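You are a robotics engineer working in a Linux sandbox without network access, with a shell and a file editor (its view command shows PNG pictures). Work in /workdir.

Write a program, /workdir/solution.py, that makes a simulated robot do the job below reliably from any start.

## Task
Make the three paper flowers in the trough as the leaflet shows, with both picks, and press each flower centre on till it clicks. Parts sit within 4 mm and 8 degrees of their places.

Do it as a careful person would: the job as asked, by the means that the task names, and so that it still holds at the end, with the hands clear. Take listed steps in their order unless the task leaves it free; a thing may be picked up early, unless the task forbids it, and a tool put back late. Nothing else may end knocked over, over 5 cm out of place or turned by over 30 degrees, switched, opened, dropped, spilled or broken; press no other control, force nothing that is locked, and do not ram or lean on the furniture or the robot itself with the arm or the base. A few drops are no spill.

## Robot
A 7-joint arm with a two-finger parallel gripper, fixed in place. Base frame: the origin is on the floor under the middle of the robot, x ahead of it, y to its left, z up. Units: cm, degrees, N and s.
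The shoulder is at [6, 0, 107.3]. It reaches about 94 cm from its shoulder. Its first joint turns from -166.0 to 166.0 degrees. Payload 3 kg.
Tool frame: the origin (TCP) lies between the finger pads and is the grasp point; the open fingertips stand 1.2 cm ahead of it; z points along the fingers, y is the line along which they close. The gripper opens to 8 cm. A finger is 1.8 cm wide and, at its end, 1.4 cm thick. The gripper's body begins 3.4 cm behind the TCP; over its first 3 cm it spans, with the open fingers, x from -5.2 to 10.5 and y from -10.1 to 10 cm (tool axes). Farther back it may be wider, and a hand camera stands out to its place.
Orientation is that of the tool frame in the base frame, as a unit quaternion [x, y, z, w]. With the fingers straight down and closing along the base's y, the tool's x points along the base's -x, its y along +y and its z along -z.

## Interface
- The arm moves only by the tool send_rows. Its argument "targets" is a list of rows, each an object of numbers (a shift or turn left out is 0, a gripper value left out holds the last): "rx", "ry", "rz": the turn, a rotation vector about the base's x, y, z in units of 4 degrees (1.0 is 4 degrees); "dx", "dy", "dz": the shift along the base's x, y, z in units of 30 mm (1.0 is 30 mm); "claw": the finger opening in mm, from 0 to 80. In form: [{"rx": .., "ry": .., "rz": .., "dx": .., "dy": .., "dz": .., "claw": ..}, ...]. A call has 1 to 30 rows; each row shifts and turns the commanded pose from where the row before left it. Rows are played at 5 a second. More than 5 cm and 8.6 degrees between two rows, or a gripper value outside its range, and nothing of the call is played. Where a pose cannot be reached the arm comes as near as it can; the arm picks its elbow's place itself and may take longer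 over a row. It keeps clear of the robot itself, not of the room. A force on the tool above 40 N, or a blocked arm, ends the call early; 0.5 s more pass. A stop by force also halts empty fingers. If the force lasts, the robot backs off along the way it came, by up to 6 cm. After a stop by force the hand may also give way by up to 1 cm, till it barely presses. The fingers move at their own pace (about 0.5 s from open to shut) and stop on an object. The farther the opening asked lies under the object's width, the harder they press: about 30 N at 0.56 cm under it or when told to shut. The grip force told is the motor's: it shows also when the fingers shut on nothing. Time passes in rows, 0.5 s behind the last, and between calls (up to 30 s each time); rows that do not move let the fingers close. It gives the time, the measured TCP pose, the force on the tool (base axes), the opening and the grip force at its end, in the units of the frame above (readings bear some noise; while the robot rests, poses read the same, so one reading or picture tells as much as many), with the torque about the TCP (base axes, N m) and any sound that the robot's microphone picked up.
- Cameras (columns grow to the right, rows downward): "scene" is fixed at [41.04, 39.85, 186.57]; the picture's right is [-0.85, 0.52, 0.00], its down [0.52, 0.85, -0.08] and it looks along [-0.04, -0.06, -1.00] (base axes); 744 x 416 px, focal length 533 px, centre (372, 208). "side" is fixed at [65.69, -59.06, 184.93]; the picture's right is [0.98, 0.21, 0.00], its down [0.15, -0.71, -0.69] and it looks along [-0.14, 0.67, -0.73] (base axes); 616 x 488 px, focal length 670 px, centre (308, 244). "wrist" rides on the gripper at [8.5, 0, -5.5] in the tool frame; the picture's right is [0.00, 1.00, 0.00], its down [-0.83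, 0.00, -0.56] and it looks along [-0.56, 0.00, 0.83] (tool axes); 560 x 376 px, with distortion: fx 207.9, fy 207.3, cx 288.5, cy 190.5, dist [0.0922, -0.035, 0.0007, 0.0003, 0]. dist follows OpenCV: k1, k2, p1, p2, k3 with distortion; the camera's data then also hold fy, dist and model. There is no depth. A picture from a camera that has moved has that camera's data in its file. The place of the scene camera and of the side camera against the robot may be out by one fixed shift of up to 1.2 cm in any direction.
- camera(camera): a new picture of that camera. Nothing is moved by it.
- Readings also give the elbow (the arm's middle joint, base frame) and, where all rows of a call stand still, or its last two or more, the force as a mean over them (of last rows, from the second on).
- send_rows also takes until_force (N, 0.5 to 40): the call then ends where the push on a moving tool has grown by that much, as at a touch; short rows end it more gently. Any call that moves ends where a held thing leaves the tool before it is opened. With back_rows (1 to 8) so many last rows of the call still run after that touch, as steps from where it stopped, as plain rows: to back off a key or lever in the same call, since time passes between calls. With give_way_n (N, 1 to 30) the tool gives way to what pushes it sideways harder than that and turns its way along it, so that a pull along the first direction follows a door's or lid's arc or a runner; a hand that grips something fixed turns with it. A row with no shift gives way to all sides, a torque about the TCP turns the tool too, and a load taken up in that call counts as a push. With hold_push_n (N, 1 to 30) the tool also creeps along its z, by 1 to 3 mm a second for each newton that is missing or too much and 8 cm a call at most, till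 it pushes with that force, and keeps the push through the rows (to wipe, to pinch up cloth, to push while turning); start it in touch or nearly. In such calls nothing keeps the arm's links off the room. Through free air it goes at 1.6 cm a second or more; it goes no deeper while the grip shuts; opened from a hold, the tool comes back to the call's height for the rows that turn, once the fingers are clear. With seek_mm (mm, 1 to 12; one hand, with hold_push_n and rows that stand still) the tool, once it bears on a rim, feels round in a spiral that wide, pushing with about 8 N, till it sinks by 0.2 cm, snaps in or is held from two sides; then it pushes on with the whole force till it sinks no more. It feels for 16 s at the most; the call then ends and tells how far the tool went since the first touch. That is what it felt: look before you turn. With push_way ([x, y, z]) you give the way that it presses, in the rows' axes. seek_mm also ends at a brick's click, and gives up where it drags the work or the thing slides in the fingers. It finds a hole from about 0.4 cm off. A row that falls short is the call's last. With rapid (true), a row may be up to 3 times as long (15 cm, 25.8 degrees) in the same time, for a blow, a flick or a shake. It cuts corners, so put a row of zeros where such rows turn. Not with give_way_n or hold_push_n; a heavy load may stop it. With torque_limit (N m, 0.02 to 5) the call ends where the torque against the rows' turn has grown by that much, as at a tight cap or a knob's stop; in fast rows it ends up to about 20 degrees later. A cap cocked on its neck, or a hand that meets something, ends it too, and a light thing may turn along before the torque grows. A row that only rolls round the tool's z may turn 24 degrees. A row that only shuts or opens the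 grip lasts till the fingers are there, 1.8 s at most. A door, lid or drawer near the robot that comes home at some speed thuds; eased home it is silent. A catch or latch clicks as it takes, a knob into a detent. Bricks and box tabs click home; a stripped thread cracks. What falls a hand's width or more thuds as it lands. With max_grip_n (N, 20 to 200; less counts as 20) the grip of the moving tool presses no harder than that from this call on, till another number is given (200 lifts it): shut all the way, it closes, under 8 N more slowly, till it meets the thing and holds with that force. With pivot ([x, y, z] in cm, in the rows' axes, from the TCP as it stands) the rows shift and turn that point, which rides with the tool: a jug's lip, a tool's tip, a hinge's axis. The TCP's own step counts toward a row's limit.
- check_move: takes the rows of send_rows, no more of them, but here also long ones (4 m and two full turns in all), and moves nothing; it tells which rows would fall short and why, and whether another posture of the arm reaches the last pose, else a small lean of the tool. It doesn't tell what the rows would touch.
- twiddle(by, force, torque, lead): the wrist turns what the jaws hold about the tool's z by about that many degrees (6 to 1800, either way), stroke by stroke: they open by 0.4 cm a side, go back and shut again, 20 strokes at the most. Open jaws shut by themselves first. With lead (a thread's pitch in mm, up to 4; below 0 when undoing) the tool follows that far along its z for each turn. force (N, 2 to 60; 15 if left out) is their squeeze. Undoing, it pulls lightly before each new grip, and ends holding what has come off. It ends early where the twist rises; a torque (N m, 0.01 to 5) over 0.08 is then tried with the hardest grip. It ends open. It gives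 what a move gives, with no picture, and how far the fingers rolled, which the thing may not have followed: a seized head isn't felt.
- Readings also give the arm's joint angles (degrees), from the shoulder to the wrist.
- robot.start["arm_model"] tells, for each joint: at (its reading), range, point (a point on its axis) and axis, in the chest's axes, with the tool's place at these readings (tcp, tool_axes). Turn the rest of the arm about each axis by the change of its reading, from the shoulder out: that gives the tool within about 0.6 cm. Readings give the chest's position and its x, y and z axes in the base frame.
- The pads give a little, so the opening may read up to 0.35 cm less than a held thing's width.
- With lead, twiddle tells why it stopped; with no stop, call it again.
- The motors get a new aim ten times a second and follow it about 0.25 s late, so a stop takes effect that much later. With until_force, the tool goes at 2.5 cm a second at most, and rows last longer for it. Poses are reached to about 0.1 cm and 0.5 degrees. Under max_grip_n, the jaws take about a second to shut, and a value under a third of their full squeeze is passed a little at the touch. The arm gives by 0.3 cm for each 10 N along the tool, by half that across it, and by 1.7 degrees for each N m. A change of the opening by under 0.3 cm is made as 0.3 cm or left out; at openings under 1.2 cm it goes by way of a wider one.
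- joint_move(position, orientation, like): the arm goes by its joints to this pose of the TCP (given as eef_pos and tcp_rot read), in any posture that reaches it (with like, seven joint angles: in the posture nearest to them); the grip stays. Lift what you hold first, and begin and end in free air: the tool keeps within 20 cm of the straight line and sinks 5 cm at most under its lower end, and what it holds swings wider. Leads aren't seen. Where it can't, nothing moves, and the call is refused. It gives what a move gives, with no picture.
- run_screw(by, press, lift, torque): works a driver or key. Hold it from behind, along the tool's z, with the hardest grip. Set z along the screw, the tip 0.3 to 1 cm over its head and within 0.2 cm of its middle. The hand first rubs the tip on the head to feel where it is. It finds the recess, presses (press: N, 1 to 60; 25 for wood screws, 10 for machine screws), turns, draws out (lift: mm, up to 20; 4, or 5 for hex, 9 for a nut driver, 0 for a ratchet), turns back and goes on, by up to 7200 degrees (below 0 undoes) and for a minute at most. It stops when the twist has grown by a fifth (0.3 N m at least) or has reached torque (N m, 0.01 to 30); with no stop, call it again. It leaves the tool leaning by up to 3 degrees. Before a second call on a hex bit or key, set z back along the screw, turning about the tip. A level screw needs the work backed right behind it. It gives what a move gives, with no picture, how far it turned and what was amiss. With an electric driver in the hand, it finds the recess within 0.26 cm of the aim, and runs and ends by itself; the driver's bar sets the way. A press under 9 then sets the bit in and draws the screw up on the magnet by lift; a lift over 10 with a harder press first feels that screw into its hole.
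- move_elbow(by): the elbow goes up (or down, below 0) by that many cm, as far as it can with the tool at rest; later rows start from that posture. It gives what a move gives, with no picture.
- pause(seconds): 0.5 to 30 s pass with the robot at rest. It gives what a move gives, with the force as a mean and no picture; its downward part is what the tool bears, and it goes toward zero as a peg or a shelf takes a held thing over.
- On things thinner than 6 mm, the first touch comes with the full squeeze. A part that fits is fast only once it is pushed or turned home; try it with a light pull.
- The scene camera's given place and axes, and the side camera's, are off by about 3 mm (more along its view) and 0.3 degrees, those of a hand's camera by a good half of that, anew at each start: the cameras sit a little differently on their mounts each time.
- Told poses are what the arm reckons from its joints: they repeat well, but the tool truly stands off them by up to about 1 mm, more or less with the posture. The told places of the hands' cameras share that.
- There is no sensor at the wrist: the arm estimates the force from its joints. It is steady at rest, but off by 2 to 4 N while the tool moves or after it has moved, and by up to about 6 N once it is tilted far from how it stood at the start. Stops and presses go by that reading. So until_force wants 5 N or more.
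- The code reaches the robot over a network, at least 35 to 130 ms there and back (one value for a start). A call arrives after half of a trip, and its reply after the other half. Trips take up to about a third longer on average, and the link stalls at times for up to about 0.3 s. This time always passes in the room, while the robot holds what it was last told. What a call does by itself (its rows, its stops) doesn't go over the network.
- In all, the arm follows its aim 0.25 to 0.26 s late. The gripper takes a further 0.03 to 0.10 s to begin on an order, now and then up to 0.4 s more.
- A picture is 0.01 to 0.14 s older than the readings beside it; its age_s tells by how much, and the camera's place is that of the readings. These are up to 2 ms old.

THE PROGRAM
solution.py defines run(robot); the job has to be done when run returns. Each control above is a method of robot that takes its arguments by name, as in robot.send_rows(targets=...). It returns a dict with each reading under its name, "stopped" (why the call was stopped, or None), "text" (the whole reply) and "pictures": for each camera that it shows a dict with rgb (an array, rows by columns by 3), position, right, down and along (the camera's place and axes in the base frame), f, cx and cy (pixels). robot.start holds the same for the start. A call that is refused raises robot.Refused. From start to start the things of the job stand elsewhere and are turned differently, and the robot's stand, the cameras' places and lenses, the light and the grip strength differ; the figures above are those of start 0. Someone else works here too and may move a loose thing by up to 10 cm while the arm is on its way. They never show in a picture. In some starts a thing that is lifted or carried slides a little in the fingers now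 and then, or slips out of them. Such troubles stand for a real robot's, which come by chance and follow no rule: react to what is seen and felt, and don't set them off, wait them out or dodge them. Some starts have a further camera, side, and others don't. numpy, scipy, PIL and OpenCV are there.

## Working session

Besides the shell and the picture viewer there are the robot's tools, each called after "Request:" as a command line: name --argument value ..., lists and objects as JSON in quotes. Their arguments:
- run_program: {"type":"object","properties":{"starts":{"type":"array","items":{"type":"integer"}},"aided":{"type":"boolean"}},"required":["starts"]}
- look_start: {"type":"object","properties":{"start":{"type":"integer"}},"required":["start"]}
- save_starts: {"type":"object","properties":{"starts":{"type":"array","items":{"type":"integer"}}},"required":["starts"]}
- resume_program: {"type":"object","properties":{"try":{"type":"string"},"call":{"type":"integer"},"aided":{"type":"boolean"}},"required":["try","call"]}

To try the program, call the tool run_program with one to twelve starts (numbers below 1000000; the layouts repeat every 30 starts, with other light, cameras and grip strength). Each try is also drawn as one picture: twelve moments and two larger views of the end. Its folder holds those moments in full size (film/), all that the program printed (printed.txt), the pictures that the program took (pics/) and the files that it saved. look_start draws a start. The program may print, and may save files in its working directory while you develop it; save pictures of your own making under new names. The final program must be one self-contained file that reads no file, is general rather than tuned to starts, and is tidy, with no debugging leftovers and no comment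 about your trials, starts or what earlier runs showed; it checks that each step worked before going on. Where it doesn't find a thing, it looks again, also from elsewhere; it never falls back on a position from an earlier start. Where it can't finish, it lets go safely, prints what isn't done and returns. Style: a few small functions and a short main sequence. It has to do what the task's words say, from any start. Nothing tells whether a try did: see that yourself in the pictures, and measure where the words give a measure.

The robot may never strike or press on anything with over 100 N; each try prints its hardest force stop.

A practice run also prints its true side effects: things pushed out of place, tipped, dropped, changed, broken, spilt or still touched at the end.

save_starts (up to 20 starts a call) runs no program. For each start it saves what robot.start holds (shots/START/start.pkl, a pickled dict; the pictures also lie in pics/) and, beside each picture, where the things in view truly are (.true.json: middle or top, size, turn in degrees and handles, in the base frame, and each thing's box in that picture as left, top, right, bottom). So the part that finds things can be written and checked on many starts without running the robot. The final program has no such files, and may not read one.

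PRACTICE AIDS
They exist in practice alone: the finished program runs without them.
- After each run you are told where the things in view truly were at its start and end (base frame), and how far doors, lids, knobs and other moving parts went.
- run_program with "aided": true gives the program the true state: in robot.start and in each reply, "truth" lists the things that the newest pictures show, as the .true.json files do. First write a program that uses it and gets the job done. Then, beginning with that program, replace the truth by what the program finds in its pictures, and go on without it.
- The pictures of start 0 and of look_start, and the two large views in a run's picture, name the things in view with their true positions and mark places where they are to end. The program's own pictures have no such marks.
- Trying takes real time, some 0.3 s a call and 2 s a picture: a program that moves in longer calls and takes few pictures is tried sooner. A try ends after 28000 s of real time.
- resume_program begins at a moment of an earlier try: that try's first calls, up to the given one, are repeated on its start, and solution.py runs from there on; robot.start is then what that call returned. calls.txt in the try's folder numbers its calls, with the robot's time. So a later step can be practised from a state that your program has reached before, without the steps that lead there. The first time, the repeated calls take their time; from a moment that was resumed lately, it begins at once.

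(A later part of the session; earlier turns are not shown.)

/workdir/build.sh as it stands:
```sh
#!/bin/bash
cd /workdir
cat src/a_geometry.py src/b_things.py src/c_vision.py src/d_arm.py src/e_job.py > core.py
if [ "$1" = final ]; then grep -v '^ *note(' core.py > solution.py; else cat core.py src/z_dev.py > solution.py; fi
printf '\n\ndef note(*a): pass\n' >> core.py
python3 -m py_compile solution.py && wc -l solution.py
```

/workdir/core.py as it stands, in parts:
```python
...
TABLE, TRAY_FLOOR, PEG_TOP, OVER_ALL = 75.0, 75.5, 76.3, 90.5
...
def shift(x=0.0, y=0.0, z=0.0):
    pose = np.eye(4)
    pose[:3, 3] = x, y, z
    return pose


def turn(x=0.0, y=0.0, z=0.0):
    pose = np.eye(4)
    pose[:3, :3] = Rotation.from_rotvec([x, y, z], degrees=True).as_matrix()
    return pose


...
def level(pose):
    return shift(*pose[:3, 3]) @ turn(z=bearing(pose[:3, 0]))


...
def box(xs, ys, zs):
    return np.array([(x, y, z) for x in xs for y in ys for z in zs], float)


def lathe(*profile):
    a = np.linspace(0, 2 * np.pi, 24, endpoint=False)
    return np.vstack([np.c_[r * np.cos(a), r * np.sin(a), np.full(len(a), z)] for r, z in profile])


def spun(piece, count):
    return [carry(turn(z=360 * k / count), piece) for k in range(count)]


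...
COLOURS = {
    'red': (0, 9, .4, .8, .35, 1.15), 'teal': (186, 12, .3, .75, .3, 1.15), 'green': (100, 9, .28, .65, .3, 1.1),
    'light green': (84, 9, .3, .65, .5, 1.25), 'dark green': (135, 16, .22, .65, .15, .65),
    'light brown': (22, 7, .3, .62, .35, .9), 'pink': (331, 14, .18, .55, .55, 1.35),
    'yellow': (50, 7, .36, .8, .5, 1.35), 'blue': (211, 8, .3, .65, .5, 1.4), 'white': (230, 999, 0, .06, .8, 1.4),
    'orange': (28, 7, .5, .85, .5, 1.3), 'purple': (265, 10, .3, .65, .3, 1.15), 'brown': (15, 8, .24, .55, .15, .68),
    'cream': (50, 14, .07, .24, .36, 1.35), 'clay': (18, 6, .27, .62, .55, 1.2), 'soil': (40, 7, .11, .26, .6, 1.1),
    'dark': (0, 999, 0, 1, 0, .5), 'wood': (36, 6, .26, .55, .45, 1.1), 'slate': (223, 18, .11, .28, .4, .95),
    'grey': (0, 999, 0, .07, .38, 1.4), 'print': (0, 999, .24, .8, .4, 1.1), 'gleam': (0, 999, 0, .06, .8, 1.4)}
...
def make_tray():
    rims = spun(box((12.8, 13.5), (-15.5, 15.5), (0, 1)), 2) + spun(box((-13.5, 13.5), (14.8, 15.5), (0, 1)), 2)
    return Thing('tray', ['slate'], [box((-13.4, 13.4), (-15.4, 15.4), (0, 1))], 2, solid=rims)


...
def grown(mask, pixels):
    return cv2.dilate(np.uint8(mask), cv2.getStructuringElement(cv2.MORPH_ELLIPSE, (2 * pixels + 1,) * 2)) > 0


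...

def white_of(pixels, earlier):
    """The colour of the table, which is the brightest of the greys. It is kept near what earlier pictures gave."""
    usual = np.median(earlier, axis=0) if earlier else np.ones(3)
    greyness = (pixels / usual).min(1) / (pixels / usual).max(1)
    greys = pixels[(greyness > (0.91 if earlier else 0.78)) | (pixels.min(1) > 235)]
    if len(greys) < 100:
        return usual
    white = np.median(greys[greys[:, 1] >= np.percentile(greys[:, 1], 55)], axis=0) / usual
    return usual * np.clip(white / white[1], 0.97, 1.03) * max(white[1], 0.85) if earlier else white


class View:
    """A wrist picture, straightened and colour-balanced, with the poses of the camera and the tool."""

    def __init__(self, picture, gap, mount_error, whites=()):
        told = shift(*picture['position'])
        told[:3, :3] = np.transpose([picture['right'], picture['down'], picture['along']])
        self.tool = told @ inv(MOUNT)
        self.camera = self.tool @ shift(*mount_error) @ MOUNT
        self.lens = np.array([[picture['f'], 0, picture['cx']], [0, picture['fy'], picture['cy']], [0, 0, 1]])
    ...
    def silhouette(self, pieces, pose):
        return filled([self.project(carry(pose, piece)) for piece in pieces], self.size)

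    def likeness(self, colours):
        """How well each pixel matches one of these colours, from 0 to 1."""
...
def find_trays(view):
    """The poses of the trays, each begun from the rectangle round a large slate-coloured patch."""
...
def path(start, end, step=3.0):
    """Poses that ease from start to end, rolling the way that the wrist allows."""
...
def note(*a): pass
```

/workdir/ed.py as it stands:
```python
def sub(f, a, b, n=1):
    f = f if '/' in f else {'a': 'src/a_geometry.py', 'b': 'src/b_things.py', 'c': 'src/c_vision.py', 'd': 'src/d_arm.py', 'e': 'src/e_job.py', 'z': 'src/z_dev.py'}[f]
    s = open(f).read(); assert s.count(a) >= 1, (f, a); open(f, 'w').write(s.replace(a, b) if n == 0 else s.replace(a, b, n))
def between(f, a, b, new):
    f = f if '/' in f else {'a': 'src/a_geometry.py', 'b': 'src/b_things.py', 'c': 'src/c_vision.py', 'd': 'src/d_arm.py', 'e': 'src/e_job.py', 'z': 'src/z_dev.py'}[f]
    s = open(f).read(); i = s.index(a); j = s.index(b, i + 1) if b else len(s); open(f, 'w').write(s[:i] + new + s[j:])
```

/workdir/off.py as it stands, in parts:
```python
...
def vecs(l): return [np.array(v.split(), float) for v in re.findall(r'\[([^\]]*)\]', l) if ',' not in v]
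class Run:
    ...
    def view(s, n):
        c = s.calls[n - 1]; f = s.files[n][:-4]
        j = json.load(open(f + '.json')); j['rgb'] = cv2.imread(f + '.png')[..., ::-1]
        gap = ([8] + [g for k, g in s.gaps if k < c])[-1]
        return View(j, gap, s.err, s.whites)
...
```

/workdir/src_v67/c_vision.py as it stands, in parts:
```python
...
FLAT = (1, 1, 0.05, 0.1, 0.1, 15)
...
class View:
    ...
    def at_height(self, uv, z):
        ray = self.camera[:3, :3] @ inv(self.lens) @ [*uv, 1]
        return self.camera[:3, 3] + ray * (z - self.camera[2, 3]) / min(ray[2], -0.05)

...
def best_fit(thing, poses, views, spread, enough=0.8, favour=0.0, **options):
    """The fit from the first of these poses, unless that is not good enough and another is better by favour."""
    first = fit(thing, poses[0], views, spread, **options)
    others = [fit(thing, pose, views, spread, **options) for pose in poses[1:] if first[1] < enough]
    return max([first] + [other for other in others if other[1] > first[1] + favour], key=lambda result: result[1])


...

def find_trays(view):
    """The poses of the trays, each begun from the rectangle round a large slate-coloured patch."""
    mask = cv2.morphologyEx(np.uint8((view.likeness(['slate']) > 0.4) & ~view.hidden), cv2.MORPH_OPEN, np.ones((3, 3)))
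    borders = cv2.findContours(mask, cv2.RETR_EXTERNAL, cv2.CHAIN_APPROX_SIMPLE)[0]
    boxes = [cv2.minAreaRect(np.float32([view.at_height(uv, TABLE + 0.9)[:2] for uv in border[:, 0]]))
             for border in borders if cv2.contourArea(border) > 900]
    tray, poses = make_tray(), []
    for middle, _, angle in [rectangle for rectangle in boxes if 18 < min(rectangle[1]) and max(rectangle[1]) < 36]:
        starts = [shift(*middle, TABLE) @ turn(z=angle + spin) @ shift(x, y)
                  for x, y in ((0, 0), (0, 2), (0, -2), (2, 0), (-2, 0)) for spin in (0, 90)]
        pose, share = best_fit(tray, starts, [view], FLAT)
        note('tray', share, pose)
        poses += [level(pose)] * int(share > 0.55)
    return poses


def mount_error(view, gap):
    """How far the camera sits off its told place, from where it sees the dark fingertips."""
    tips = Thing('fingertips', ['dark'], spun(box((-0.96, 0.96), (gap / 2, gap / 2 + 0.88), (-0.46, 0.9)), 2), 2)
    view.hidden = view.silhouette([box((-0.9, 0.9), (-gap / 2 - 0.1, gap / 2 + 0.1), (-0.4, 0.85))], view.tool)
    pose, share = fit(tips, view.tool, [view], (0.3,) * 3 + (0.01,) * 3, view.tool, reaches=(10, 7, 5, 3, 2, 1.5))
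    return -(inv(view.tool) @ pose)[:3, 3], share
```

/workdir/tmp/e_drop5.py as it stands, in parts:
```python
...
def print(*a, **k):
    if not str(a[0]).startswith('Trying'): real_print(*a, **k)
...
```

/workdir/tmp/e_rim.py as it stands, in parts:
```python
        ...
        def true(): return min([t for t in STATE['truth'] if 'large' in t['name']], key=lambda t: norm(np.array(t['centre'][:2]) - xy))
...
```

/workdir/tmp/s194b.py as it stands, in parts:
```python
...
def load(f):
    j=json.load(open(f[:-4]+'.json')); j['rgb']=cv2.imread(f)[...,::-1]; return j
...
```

```bash
cd /workdir && cat > tmp/colstat.py <<'E'
import sys; sys.path.insert(0,'.')
from core import *
import json, glob, pickle
np.set_printoptions(suppress=True, precision=2, linewidth=200)
out={}
for s in range(1000,1160):
    d=f'shots/{s}/pics/'
    j=json.load(open(d+'000_wrist.json')); j['rgb']=cv2.imread(d+'000_wrist.png')[...,::-1]
    v=View(j,8,np.zeros(3))
    T={}
    for cam in ('scene','side','wrist'):
        try:
            for t in json.load(open(d+f'000_{cam}.true.json'))['things']: T[tuple(t['centre'])]=t
        except FileNotFoundError: pass
    T=list(T.values())
    nine=[t['centre'] for t in T if 'leaf' in t['name'] or 'ring' in t['name']]
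    stems=[t for t in T if 'stem' in t['name']]; picks=[t['centre'] for t in T if 'pick' in t['name']]
    res=[]
    if len(nine)==9:
        c=np.mean(nine,0); res.append([*c[:2],75.5])
    if len(stems)==3 and len(picks)==2:
        a=np.mean([t['centre'] for t in stems],0); b=np.mean(picks,0); c=b+(b-a)*0.8; res.append([*c[:2],75.5])
    cols=[]
    for c,r in zip(res,(11,5)):
        m=v.silhouette([lathe((r,0))],shift(*c))&~v.hidden
        for t in T: m&=~grown(v.silhouette([lathe((3.2,-.5),(3.2,.5))],shift(*t['centre'])),1)
        if m.sum()>100:
            cols.append((np.median(v.hsv[m],0), np.median(v.likeness(['slate'])[m])))
    out[s]=(v.white,cols)
pickle.dump(out,open('tmp/colstat.pkl','wb'))
rows=sorted((l,s,h,w) for s,(w,cols) in out.items() for h,l in cols)
for l,s,h,w in rows[:30]: print(s,f'{l:.2f}',h,w/w[1],round(w[1]))
H=np.array([h for l,s,h,w in rows]); print(len(H)); print(np.percentile(H,[0,1,5,25,50,75,95,99,100],axis=0))
E
python3 tmp/colstat.py
```

```text
1056 0.00 [327.94   0.02   0.73] [1.   1.   0.99] 255
1085 0.01 [258.97   0.04   0.98] [1.   1.   0.96] 254
1085 0.05 [255.09   0.06   0.7 ] [1.   1.   0.96] 254
1108 0.09 [222.3    0.08   1.14] [1.06 1.   0.95] 204
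1023 0.13 [218.17   0.09   1.14] [1.03 1.   1.02] 192
1067 0.26 [242.16   0.07   0.76] [1.05 1.   0.91] 243
1144 0.27 [236.39   0.07   0.75] [1.04 1.   0.94] 229
1159 0.32 [221.59   0.08   1.08] [0.99 1.   1.  ] 219
1155 0.35 [221.76   0.12   1.09] [1.05 1.   0.95] 206
1020 0.38 [220.63   0.09   1.08] [1.08 1.   0.93] 191
1109 0.41 [243.64   0.09   0.75] [1.1  1.   0.88] 232
1131 0.43 [239.39   0.08   0.72] [1.06 1.   0.92] 240
1009 0.43 [228.22   0.07   0.95] [1.05 1.   0.92] 210
1118 0.44 [217.97   0.08   0.99] [1.02 1.   0.96] 212
1090 0.46 [219.88   0.1    1.07] [1.04 1.   0.95] 191
1109 0.46 [241.5    0.09   0.75] [1.1  1.   0.88] 232
1003 0.49 [215.09   0.08   0.86] [1. 1. 1.] 255
1087 0.51 [225.84   0.08   0.84] [1.07 1.   0.92] 203
1086 0.54 [226.92   0.08   0.77] [1.   1.   0.99] 255
1140 0.54 [220.58   0.08   0.91] [1.   1.   0.96] 228
1072 0.54 [224.94   0.1    1.05] [1.05 1.   0.96] 216
1089 0.60 [227.11   0.08   0.98] [1.02 1.   0.94] 239
1021 0.63 [223.67   0.09   0.99] [1.11 1.   0.91] 222
1055 0.78 [229.93   0.09   0.78] [1.04 1.   0.94] 192
1087 0.79 [225.56   0.09   0.73] [1.07 1.   0.92] 203
1009 0.80 [226.96   0.09   0.74] [1.05 1.   0.92] 210
1066 0.82 [220.78   0.09   0.96] [1.03 1.   0.95] 192
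1118 0.83 [224.12   0.1    0.63] [1.02 1.   0.96] 212
1018 0.84 [229.1    0.1    0.83] [1.05 1.   0.95] 210
1127 0.85 [223.29   0.09   0.73] [1.01 1.   0.94] 208
250
[[215.09   0.02   0.62]
 [217.99   0.07   0.64]
 [218.77   0.08   0.68]
 [220.77   0.11   0.75]
 [222.11   0.13   0.77]
 [224.06   0.15   0.83]
 [228.76   0.17   0.98]
 [249.48   0.19   1.08]
 [327.94   0.19   1.14]]
```

```bash
cd /workdir && cat > tmp/s2.py <<'E'
import sys; sys.path.insert(0,'.')
from core import *
import json
ims=[]
for s in (1056,1085,1108,1023,1067,1144):
    d=f'shots/{s}/pics/'
    j=json.load(open(d+'000_wrist.json')); j['rgb']=cv2.imread(d+'000_wrist.png')[...,::-1]
    v=View(j,8,np.zeros(3))
    ims.append(cv2.resize(np.hstack([j['rgb'][...,::-1], np.uint8(np.dstack([v.likeness(['slate'])*255]*3))]),None,fx=.7,fy=.7,interpolation=cv2.INTER_AREA))
cv2.imwrite('tmp/v.png', np.vstack([np.hstack(ims[i:i+2]) for i in (0,2,4)]))
E
python3 tmp/s2.py
```

```text
(no output)
```

View /workdir/tmp/v.png

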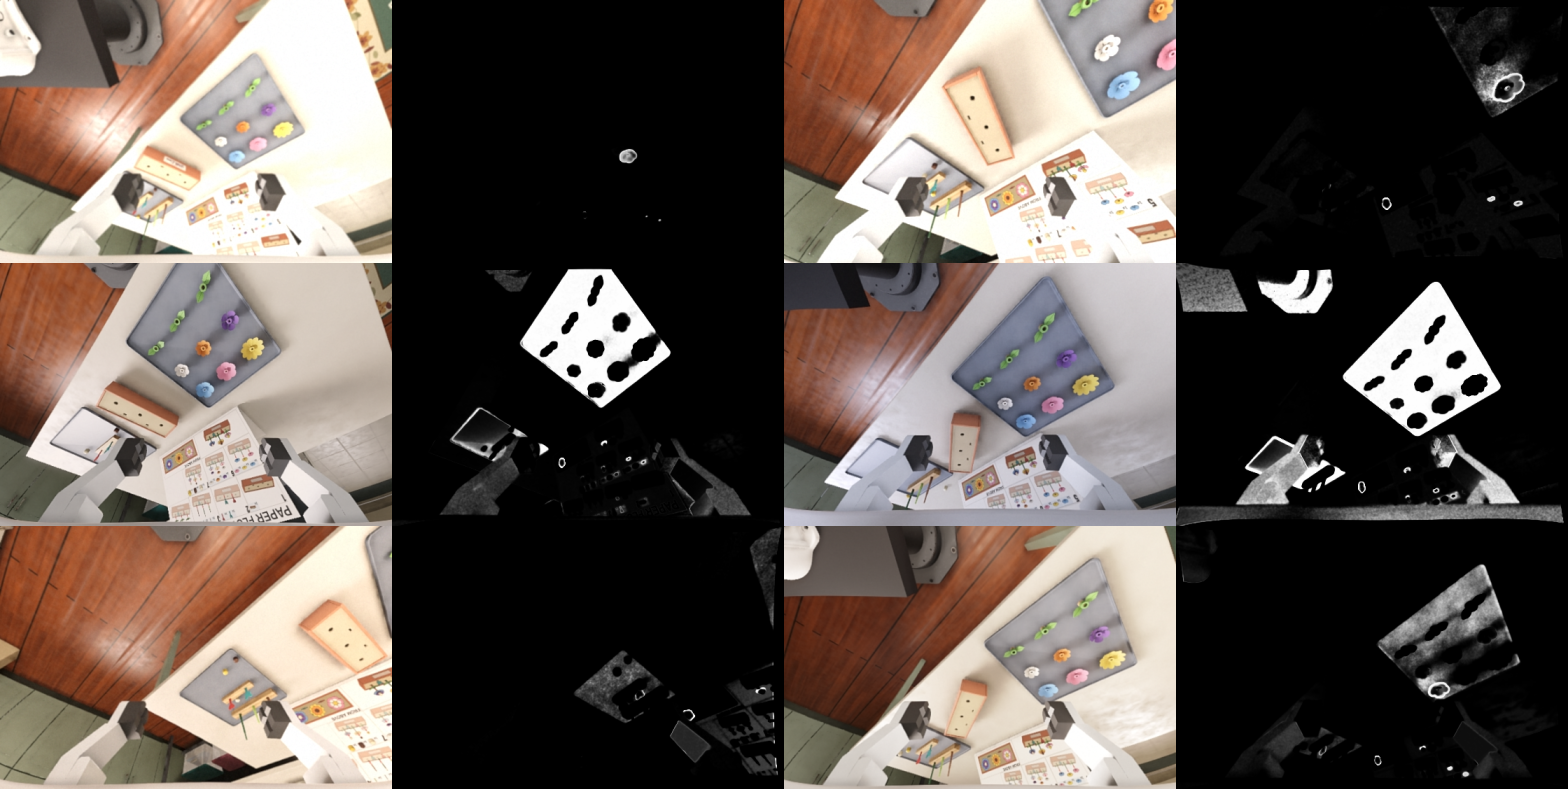

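```bash
cd /workdir && cat > tmp/colstat2.py <<'E'
import sys; sys.path.insert(0,'.')
import core
from core import *
import json, glob, pickle, os
np.set_printoptions(suppress=True, precision=3, linewidth=200)
if not os.path.exists('tmp/cs2.pkl'):
  out={}
  core.white_of=lambda p,e: np.ones(3)
  for s in range(1000,1160):
    d=f'shots/{s}/pics/'
    j=json.load(open(d+'000_wrist.json')); j['rgb']=cv2.imread(d+'000_wrist.png')[...,::-1]
    v=View(j,8,np.zeros(3))
    T={}
    for cam in ('scene','side','wrist'):
        try:
            for t in json.load(open(d+f'000_{cam}.true.json'))['things']: T[tuple(t['centre'])]=t
        except FileNotFoundError: pass
    T=list(T.values())
    nine=[t['centre'] for t in T if 'leaf' in t['name'] or 'ring' in t['name']]
    stems=[t for t in T if 'stem' in t['name']]; picks=[t['centre'] for t in T if 'pick' in t['name']]
    res=[]
    if len(nine)==9:
        c=np.mean(nine,0); res.append(([*c[:2],75.5],11))
    if len(stems)==3 and len(picks)==2:
        a=np.mean([t['centre'] for t in stems],0); b=np.mean(picks,0); c=b+(b-a)*0.8; res.append(([*c[:2],75.5],5))
    cols=[]
    for c,r in res:
        m=v.silhouette([lathe((r,0))],shift(*c))&~v.hidden
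        for t in T: m&=~grown(v.silhouette([lathe((3.2,-.5),(3.2,.5))],shift(*t['centre'])),1)
        if m.sum()>300: cols.append(np.median(v.rgb[m],0))
    tips=v.silhouette(spun(box((-0.5,0.5),(4.1,4.7),(-0.2,0.7)),2),v.tool)
    out[s]=(v.rgb[~v.hidden][::5],cols,np.median(v.rgb[tips],0))
  pickle.dump(out,open('tmp/cs2.pkl','wb'))
out=pickle.load(open('tmp/cs2.pkl','rb'))
def w0(p):
    g=p.min(1)/p.max(1); greys=p[(g>.78)|(p.min(1)>235)]
    return np.median(greys[greys[:,1]>=np.percentile(greys[:,1],55)],axis=0)
def w1(p,lim=250,pc=55):
    g=p.min(1)/p.max(1); greys=p[(g>.75)&(p.max(1)<lim)]
    return np.median(greys[greys[:,1]>=np.percentile(greys[:,1],pc)],axis=0)
def w2(p,lim=250,pc=55):
    g=p.min(1)/p.max(1); greys=p[(g>.72)&(p.max(1)<lim)]
    top=greys[greys[:,1]>=np.percentile(greys[:,1],pc)]
    return np.median(top/top[:,1:2],axis=0)
for name,f in dict(w0=w0,w1=w1,w1b=lambda p:w1(p,245),w1c=lambda p:w1(p,250,70),w2=w2,w2b=lambda p:w2(p,240),w2c=lambda p:w2(p,240,30)).items():
    R=[];S=[]
    for s,(p,cols,tip) in out.items():
        w=f(p)
        for c in cols:
            q=c/w; R.append(q/q[1]); S.append(s)
    R=np.array(R); ex=R[:,2]-(R[:,0]+1)/2
    print(name,'r',np.percentile(R[:,0],[0,1,5,50,95,100]),'b',np.percentile(R[:,2],[0,1,5,50,95,100]),[ (S[i],round(float(ex[i]),3)) for i in np.argsort(ex)[:6]])
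R=np.array([(c/tip)/(c/tip)[1] for s,(p,cols,tip) in out.items() for c in cols]); print('tips',np.percentile(R,[0,1,5,50,95,100],axis=0).T)
for s in (1056,1085,1067,1144,1003,1086,1001,1002): p,cols,tip=out[s]; print(s,w0(p),w1(p),cols,tip)
E
python3 tmp/colstat2.py
```

```text
w0 r [0.919 0.926 0.934 0.956 0.981 1.028] b [1.01  1.048 1.068 1.104 1.136 1.163] [(1056, -0.004), (1085, 0.039), (1085, 0.057), (1003, 0.064), (1118, 0.066), (1140, 0.068)]
w1 r [0.904 0.92  0.928 0.954 0.977 1.009] b [1.004 1.039 1.073 1.106 1.138 1.163] [(1109, 0.002), (1109, 0.003), (1056, 0.042), (1086, 0.048), (1140, 0.068), (1118, 0.07)]
w1b r [0.901 0.918 0.928 0.954 0.977 1.006] b [1.002 1.036 1.068 1.106 1.138 1.162] [(1109, 0.001), (1109, 0.002), (1056, 0.038), (1086, 0.041), (1140, 0.068), (1118, 0.07)]
w1c r [0.914 0.925 0.936 0.957 0.981 1.015] b [1.01  1.043 1.068 1.1   1.134 1.161] [(1109, 0.004), (1109, 0.005), (1108, 0.052), (1118, 0.054), (1140, 0.062), (1056, 0.064)]
w2 r [0.921 0.93  0.936 0.956 0.977 0.994] b [1.058 1.06  1.077 1.107 1.136 1.166] [(1108, 0.069), (1118, 0.07), (1140, 0.073), (1056, 0.074), (1144, 0.075), (1086, 0.079)]
w2b r [0.918 0.928 0.936 0.955 0.979 1.002] b [1.01  1.015 1.066 1.108 1.139 1.166] [(1109, 0.013), (1109, 0.014), (1086, 0.015), (1056, 0.027), (1003, 0.052), (1067, 0.058)]
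w2c r [0.919 0.928 0.936 0.956 0.981 1.002] b [1.006 1.064 1.074 1.107 1.14  1.165] [(1109, 0.007), (1109, 0.008), (1056, 0.073), (1086, 0.076), (1108, 0.076), (1085, 0.077)]
tips [[0.892 0.898 0.909 0.935 0.959 0.981]
 [1.    1.    1.    1.    1.    1.   ]
 [1.024 1.04  1.055 1.094 1.129 1.152]]
1056 [254.937 254.868 253.444] [200.534 194.435 187.637] [array([186.286, 181.191, 182.   ], dtype=float32)] [95.923 87.032 77.674]
1085 [254.823 253.913 244.304] [236.326 220.255 200.349] [array([170.9  , 167.47 , 171.606], dtype=float32), array([241.997, 237.018, 238.879], dtype=float32)] [99.249 90.607 83.468]
1067 [254.884 243.441 222.387] [240.447 217.253 191.13 ] [array([180.37 , 172.043, 169.526], dtype=float32)] [81.85  71.52  62.248]
1144 [238.644 228.989 214.999] [237.716 227.809 213.905] [array([166.571, 160.514, 160.954], dtype=float32)] [87.555 77.924 70.325]
1003 [254.951 254.889 254.206] [201.056 203.304 197.697] [array([201.641, 208.907, 217.999], dtype=float32)] [90.341 86.561 81.426]
1086 [254.888 254.83  253.049] [194.417 194.207 197.571] [array([180.647, 184.   , 194.33 ], dtype=float32)] [83.728 77.789 73.027]
1001 [223.166 214.104 192.875] [221.66  210.282 188.914] [array([158.063, 158.592, 158.962], dtype=float32), array([125.93 , 128.023, 129.282], dtype=float32)] [63.787 59.343 53.355]
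1002 [211.151 207.044 203.968] [211.004 206.894 203.778] [array([145.612, 151.027, 164.488], dtype=float32)] [59.69  57.329 56.891]
```

```bash
cd /workdir && cat > tmp/p68.py <<'E'
import sys; sys.path.insert(0,'.')
from ed import *
s=open('src/c_vision.py').read()
a=s.index('def white_of'); b=s.index('class View')
s=s[:a]+'''def white_of(pixels, earlier):
    """The colour of the table, which is the brightest of the greys. It is kept near what earlier pictures gave."""
    usual = np.median(earlier, axis=0) if earlier else np.ones(3)
    tints, levels = (pixels / usual) / (pixels / usual)[:, 1:2], pixels[:, 1] / usual[1]
    grey = tints.min(1) / tints.max(1) > (0.91 if earlier else 0.72)
    unclipped = grey & (pixels.max(1) < 250)
    if unclipped.sum() < 100:
        return usual
    tint = np.median(tints[unclipped & (levels >= np.percentile(levels[unclipped], 55))], axis=0)
    brightness = np.percentile(levels[grey | (pixels.min(1) > 235)], 77.5)
    return usual * np.clip(tint, 0.97, 1.03) * max(brightness, 0.85) if earlier else tint * brightness


'''+s[b:]
open('src/c_vision.py','w').write(s)
E
python3 tmp/p68.py && ./build.sh && cat > tmp/trayeval.py <<'E'
import sys; sys.path.insert(0,'.')
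from off import *
import core, os
from multiprocessing import Pool
cv2.setNumThreads(1)
seen={}
for d in sorted(glob.glob('runs/0[3-6]*')):
    s=int(d.split('start')[1])
    if not os.path.exists(d+'/log.txt'): continue
    t=[l for l in open(d+'/log.txt') if l.startswith('table')]
    if t and glob.glob(d+'/d*_table.jpg'): seen[s]=(d,t[0])
seen[194]=('runs/066_start194',None)
VAR=eval(sys.argv[1])
TINTS=[(1,1,1),(1.025,1,1),(1.02,1,.975),(1,1,.965),(.975,1,1.025)]
def one(s):
    d,t=seen[s]
    fs=sorted(glob.glob(d+'/pics/*_wrist.png'), key=lambda f: int(f.split('/')[-1].split('_')[0]))
    n=int(sorted(glob.glob(d+'/d*_table.jpg'))[0].split('/d')[-1][:3]) if t else 2
    whites=[]
    for f in fs[1:n+1]:
        j=json.load(open(f[:-4]+'.json')); j['rgb']=cv2.imread(f)[...,::-1]
        v=View(j,8,vecs(t)[-1] if t else np.zeros(3),whites); whites.append(v.white)
    rgb=v.rgb; res=[]
    for var in VAR:
        core.COLOURS['slate']=var; row=[]
        for tint in TINTS:
            v.rgb=np.float32(rgb*tint); v.hsv=cv2.cvtColor(cv2.GaussianBlur(v.rgb,(0,0),.7),cv2.COLOR_RGB2HSV); v.likenesses={}
            P=find_trays(v)
            ok=len(P)==2 and (not t or all(min(norm(p[:2,3]-q[:2]) for p in P)<.8 for q in vecs(t)[1:3]))
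            row.append(ok)
        res.append(row)
    return res
if __name__=='__main__':
    S=sorted(seen)
    R=np.array(Pool(2).map(one,S))
    for k,var in enumerate(VAR): print(var,R[:,k].sum(0),'of',len(S),'plain fails',[s for s,r in zip(S,R[:,k,0]) if not r])
E
time python3 tmp/trayeval.py "[(223,18,.11,.28,.4,.95),(225,26,.095,.28,.4,.95),(225,30,.08,.28,.4,.9)]"
```

```text
1545 solution.pymultiprocessing.pool.RemoteTraceback: 
"""
Traceback (most recent call last):
  File "/workdir/tmp/trayeval.py", line 23, in one
    rgb=v.rgb; res=[]
        ^
UnboundLocalError: cannot access local variable 'v' where it is not associated with a value
"""

The above exception was the direct cause of the following exception:

Traceback (most recent call last):
  File "/workdir/tmp/trayeval.py", line 35, in <module>
    R=np.array(Pool(2).map(one,S))
               ~~~~~~~~~~~^^^^^^^
UnboundLocalError: cannot access local variable 'v' where it is not associated with a value

real	1m43.904s
user	2m44.465s
sys	0m1.775s
```

```bash
cd /workdir && sed -i "s|if t and glob.glob(d+'/d\*_table.jpg'): seen|if t and glob.glob(d+'/d*_table.jpg') and os.path.exists(d+'/pics/004_wrist.png') and not os.path.exists(d+'/d000_table.jpg'): seen|" tmp/trayeval.py && time python3 tmp/trayeval.py "[(223,18,.11,.28,.4,.95),(225,26,.095,.28,.4,.95),(225,30,.08,.28,.4,.9)]"
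```

```text
(223, 18, 0.11, 0.28, 0.4, 0.95) [85 75 65 72 86] of 86 plain fails [194]
(225, 26, 0.095, 0.28, 0.4, 0.95) [86 84 77 80 79] of 86 plain fails []
(225, 30, 0.08, 0.28, 0.4, 0.9) [86 85 81 84 80] of 86 plain fails []
real	2m13.471s
user	4m9.356s
sys	0m2.216s
```

```bash
cd /workdir && cat > tmp/p69.py <<'E'
import sys; sys.path.insert(0,'.')
from ed import *
s=open('src/c_vision.py').read()
a=s.index('def find_trays'); b=s.index('def mount_error')
s=s[:a]+'''def patches(view, colour):
    """The rectangles round large patches of a colour on the table, with the colour taken more or less strictly."""
    for least in 0.4, 0.8, 0.12:
        mask = np.uint8((view.likeness([colour]) > least) & ~view.hidden)
        mask = cv2.morphologyEx(mask, cv2.MORPH_OPEN, np.ones((3, 3)))
        for border in cv2.findContours(mask, cv2.RETR_EXTERNAL, cv2.CHAIN_APPROX_SIMPLE)[0]:
            if cv2.contourArea(border) > 900:
                yield cv2.minAreaRect(np.float32([view.at_height(uv, TABLE + 0.9)[:2] for uv in border[:, 0]]))


def find_trays(view):
    """The poses of the trays, each begun from a slate-coloured patch of about their size."""
    tray, poses = make_tray(), []
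    for middle, size, angle in patches(view, 'slate'):
        if 18 < min(size) and max(size) < 36 and all(norm(pose[:2, 3] - middle) > 18 for pose in poses):
            starts = [shift(*middle, TABLE) @ turn(z=angle + spin) @ shift(x, y)
                      for x, y in ((0, 0), (0, 2), (0, -2), (2, 0), (-2, 0)) for spin in (0, 90)]
            pose, share = best_fit(tray, starts, [view], FLAT)
            note('tray', share, pose)
            poses += [level(pose)] * int(share > 0.55)
    return poses


'''+s[b:]
open('src/c_vision.py','w').write(s)
sub('b',"'slate': (223, 18, .11, .28, .4, .95)","'slate': (224, 26, .095, .28, .4, .95)")
E
python3 tmp/p69.py && ./build.sh && sed -i 's/^TINTS=.*/TINTS=[(1,1,1),(1.025,1,1),(1.02,1,.975),(1,1,.965),(1.035,1,.96),(.975,1,1.025),(.96,1,1.04)]/' tmp/trayeval.py && time python3 tmp/trayeval.py "[(224,26,.095,.28,.4,.95),(225,30,.085,.28,.4,.92)]"
```

```text
1552 solution.py
(224, 26, 0.095, 0.28, 0.4, 0.95) [86 86 84 85 65 81 75] of 86 plain fails []
(225, 30, 0.085, 0.28, 0.4, 0.92) [86 86 85 85 73 80 73] of 86 plain fails []
real	2m28.846s
user	4m36.509s
sys	0m2.063s
```

```bash
cd /workdir && python3 - <<'E'
from ed import *
sub('b',"'slate': (224, 26, .095, .28, .4, .95)","'slate': (225, 28, .09, .28, .4, .95)")
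E
./build.sh
```

```text
1552 solution.py
```

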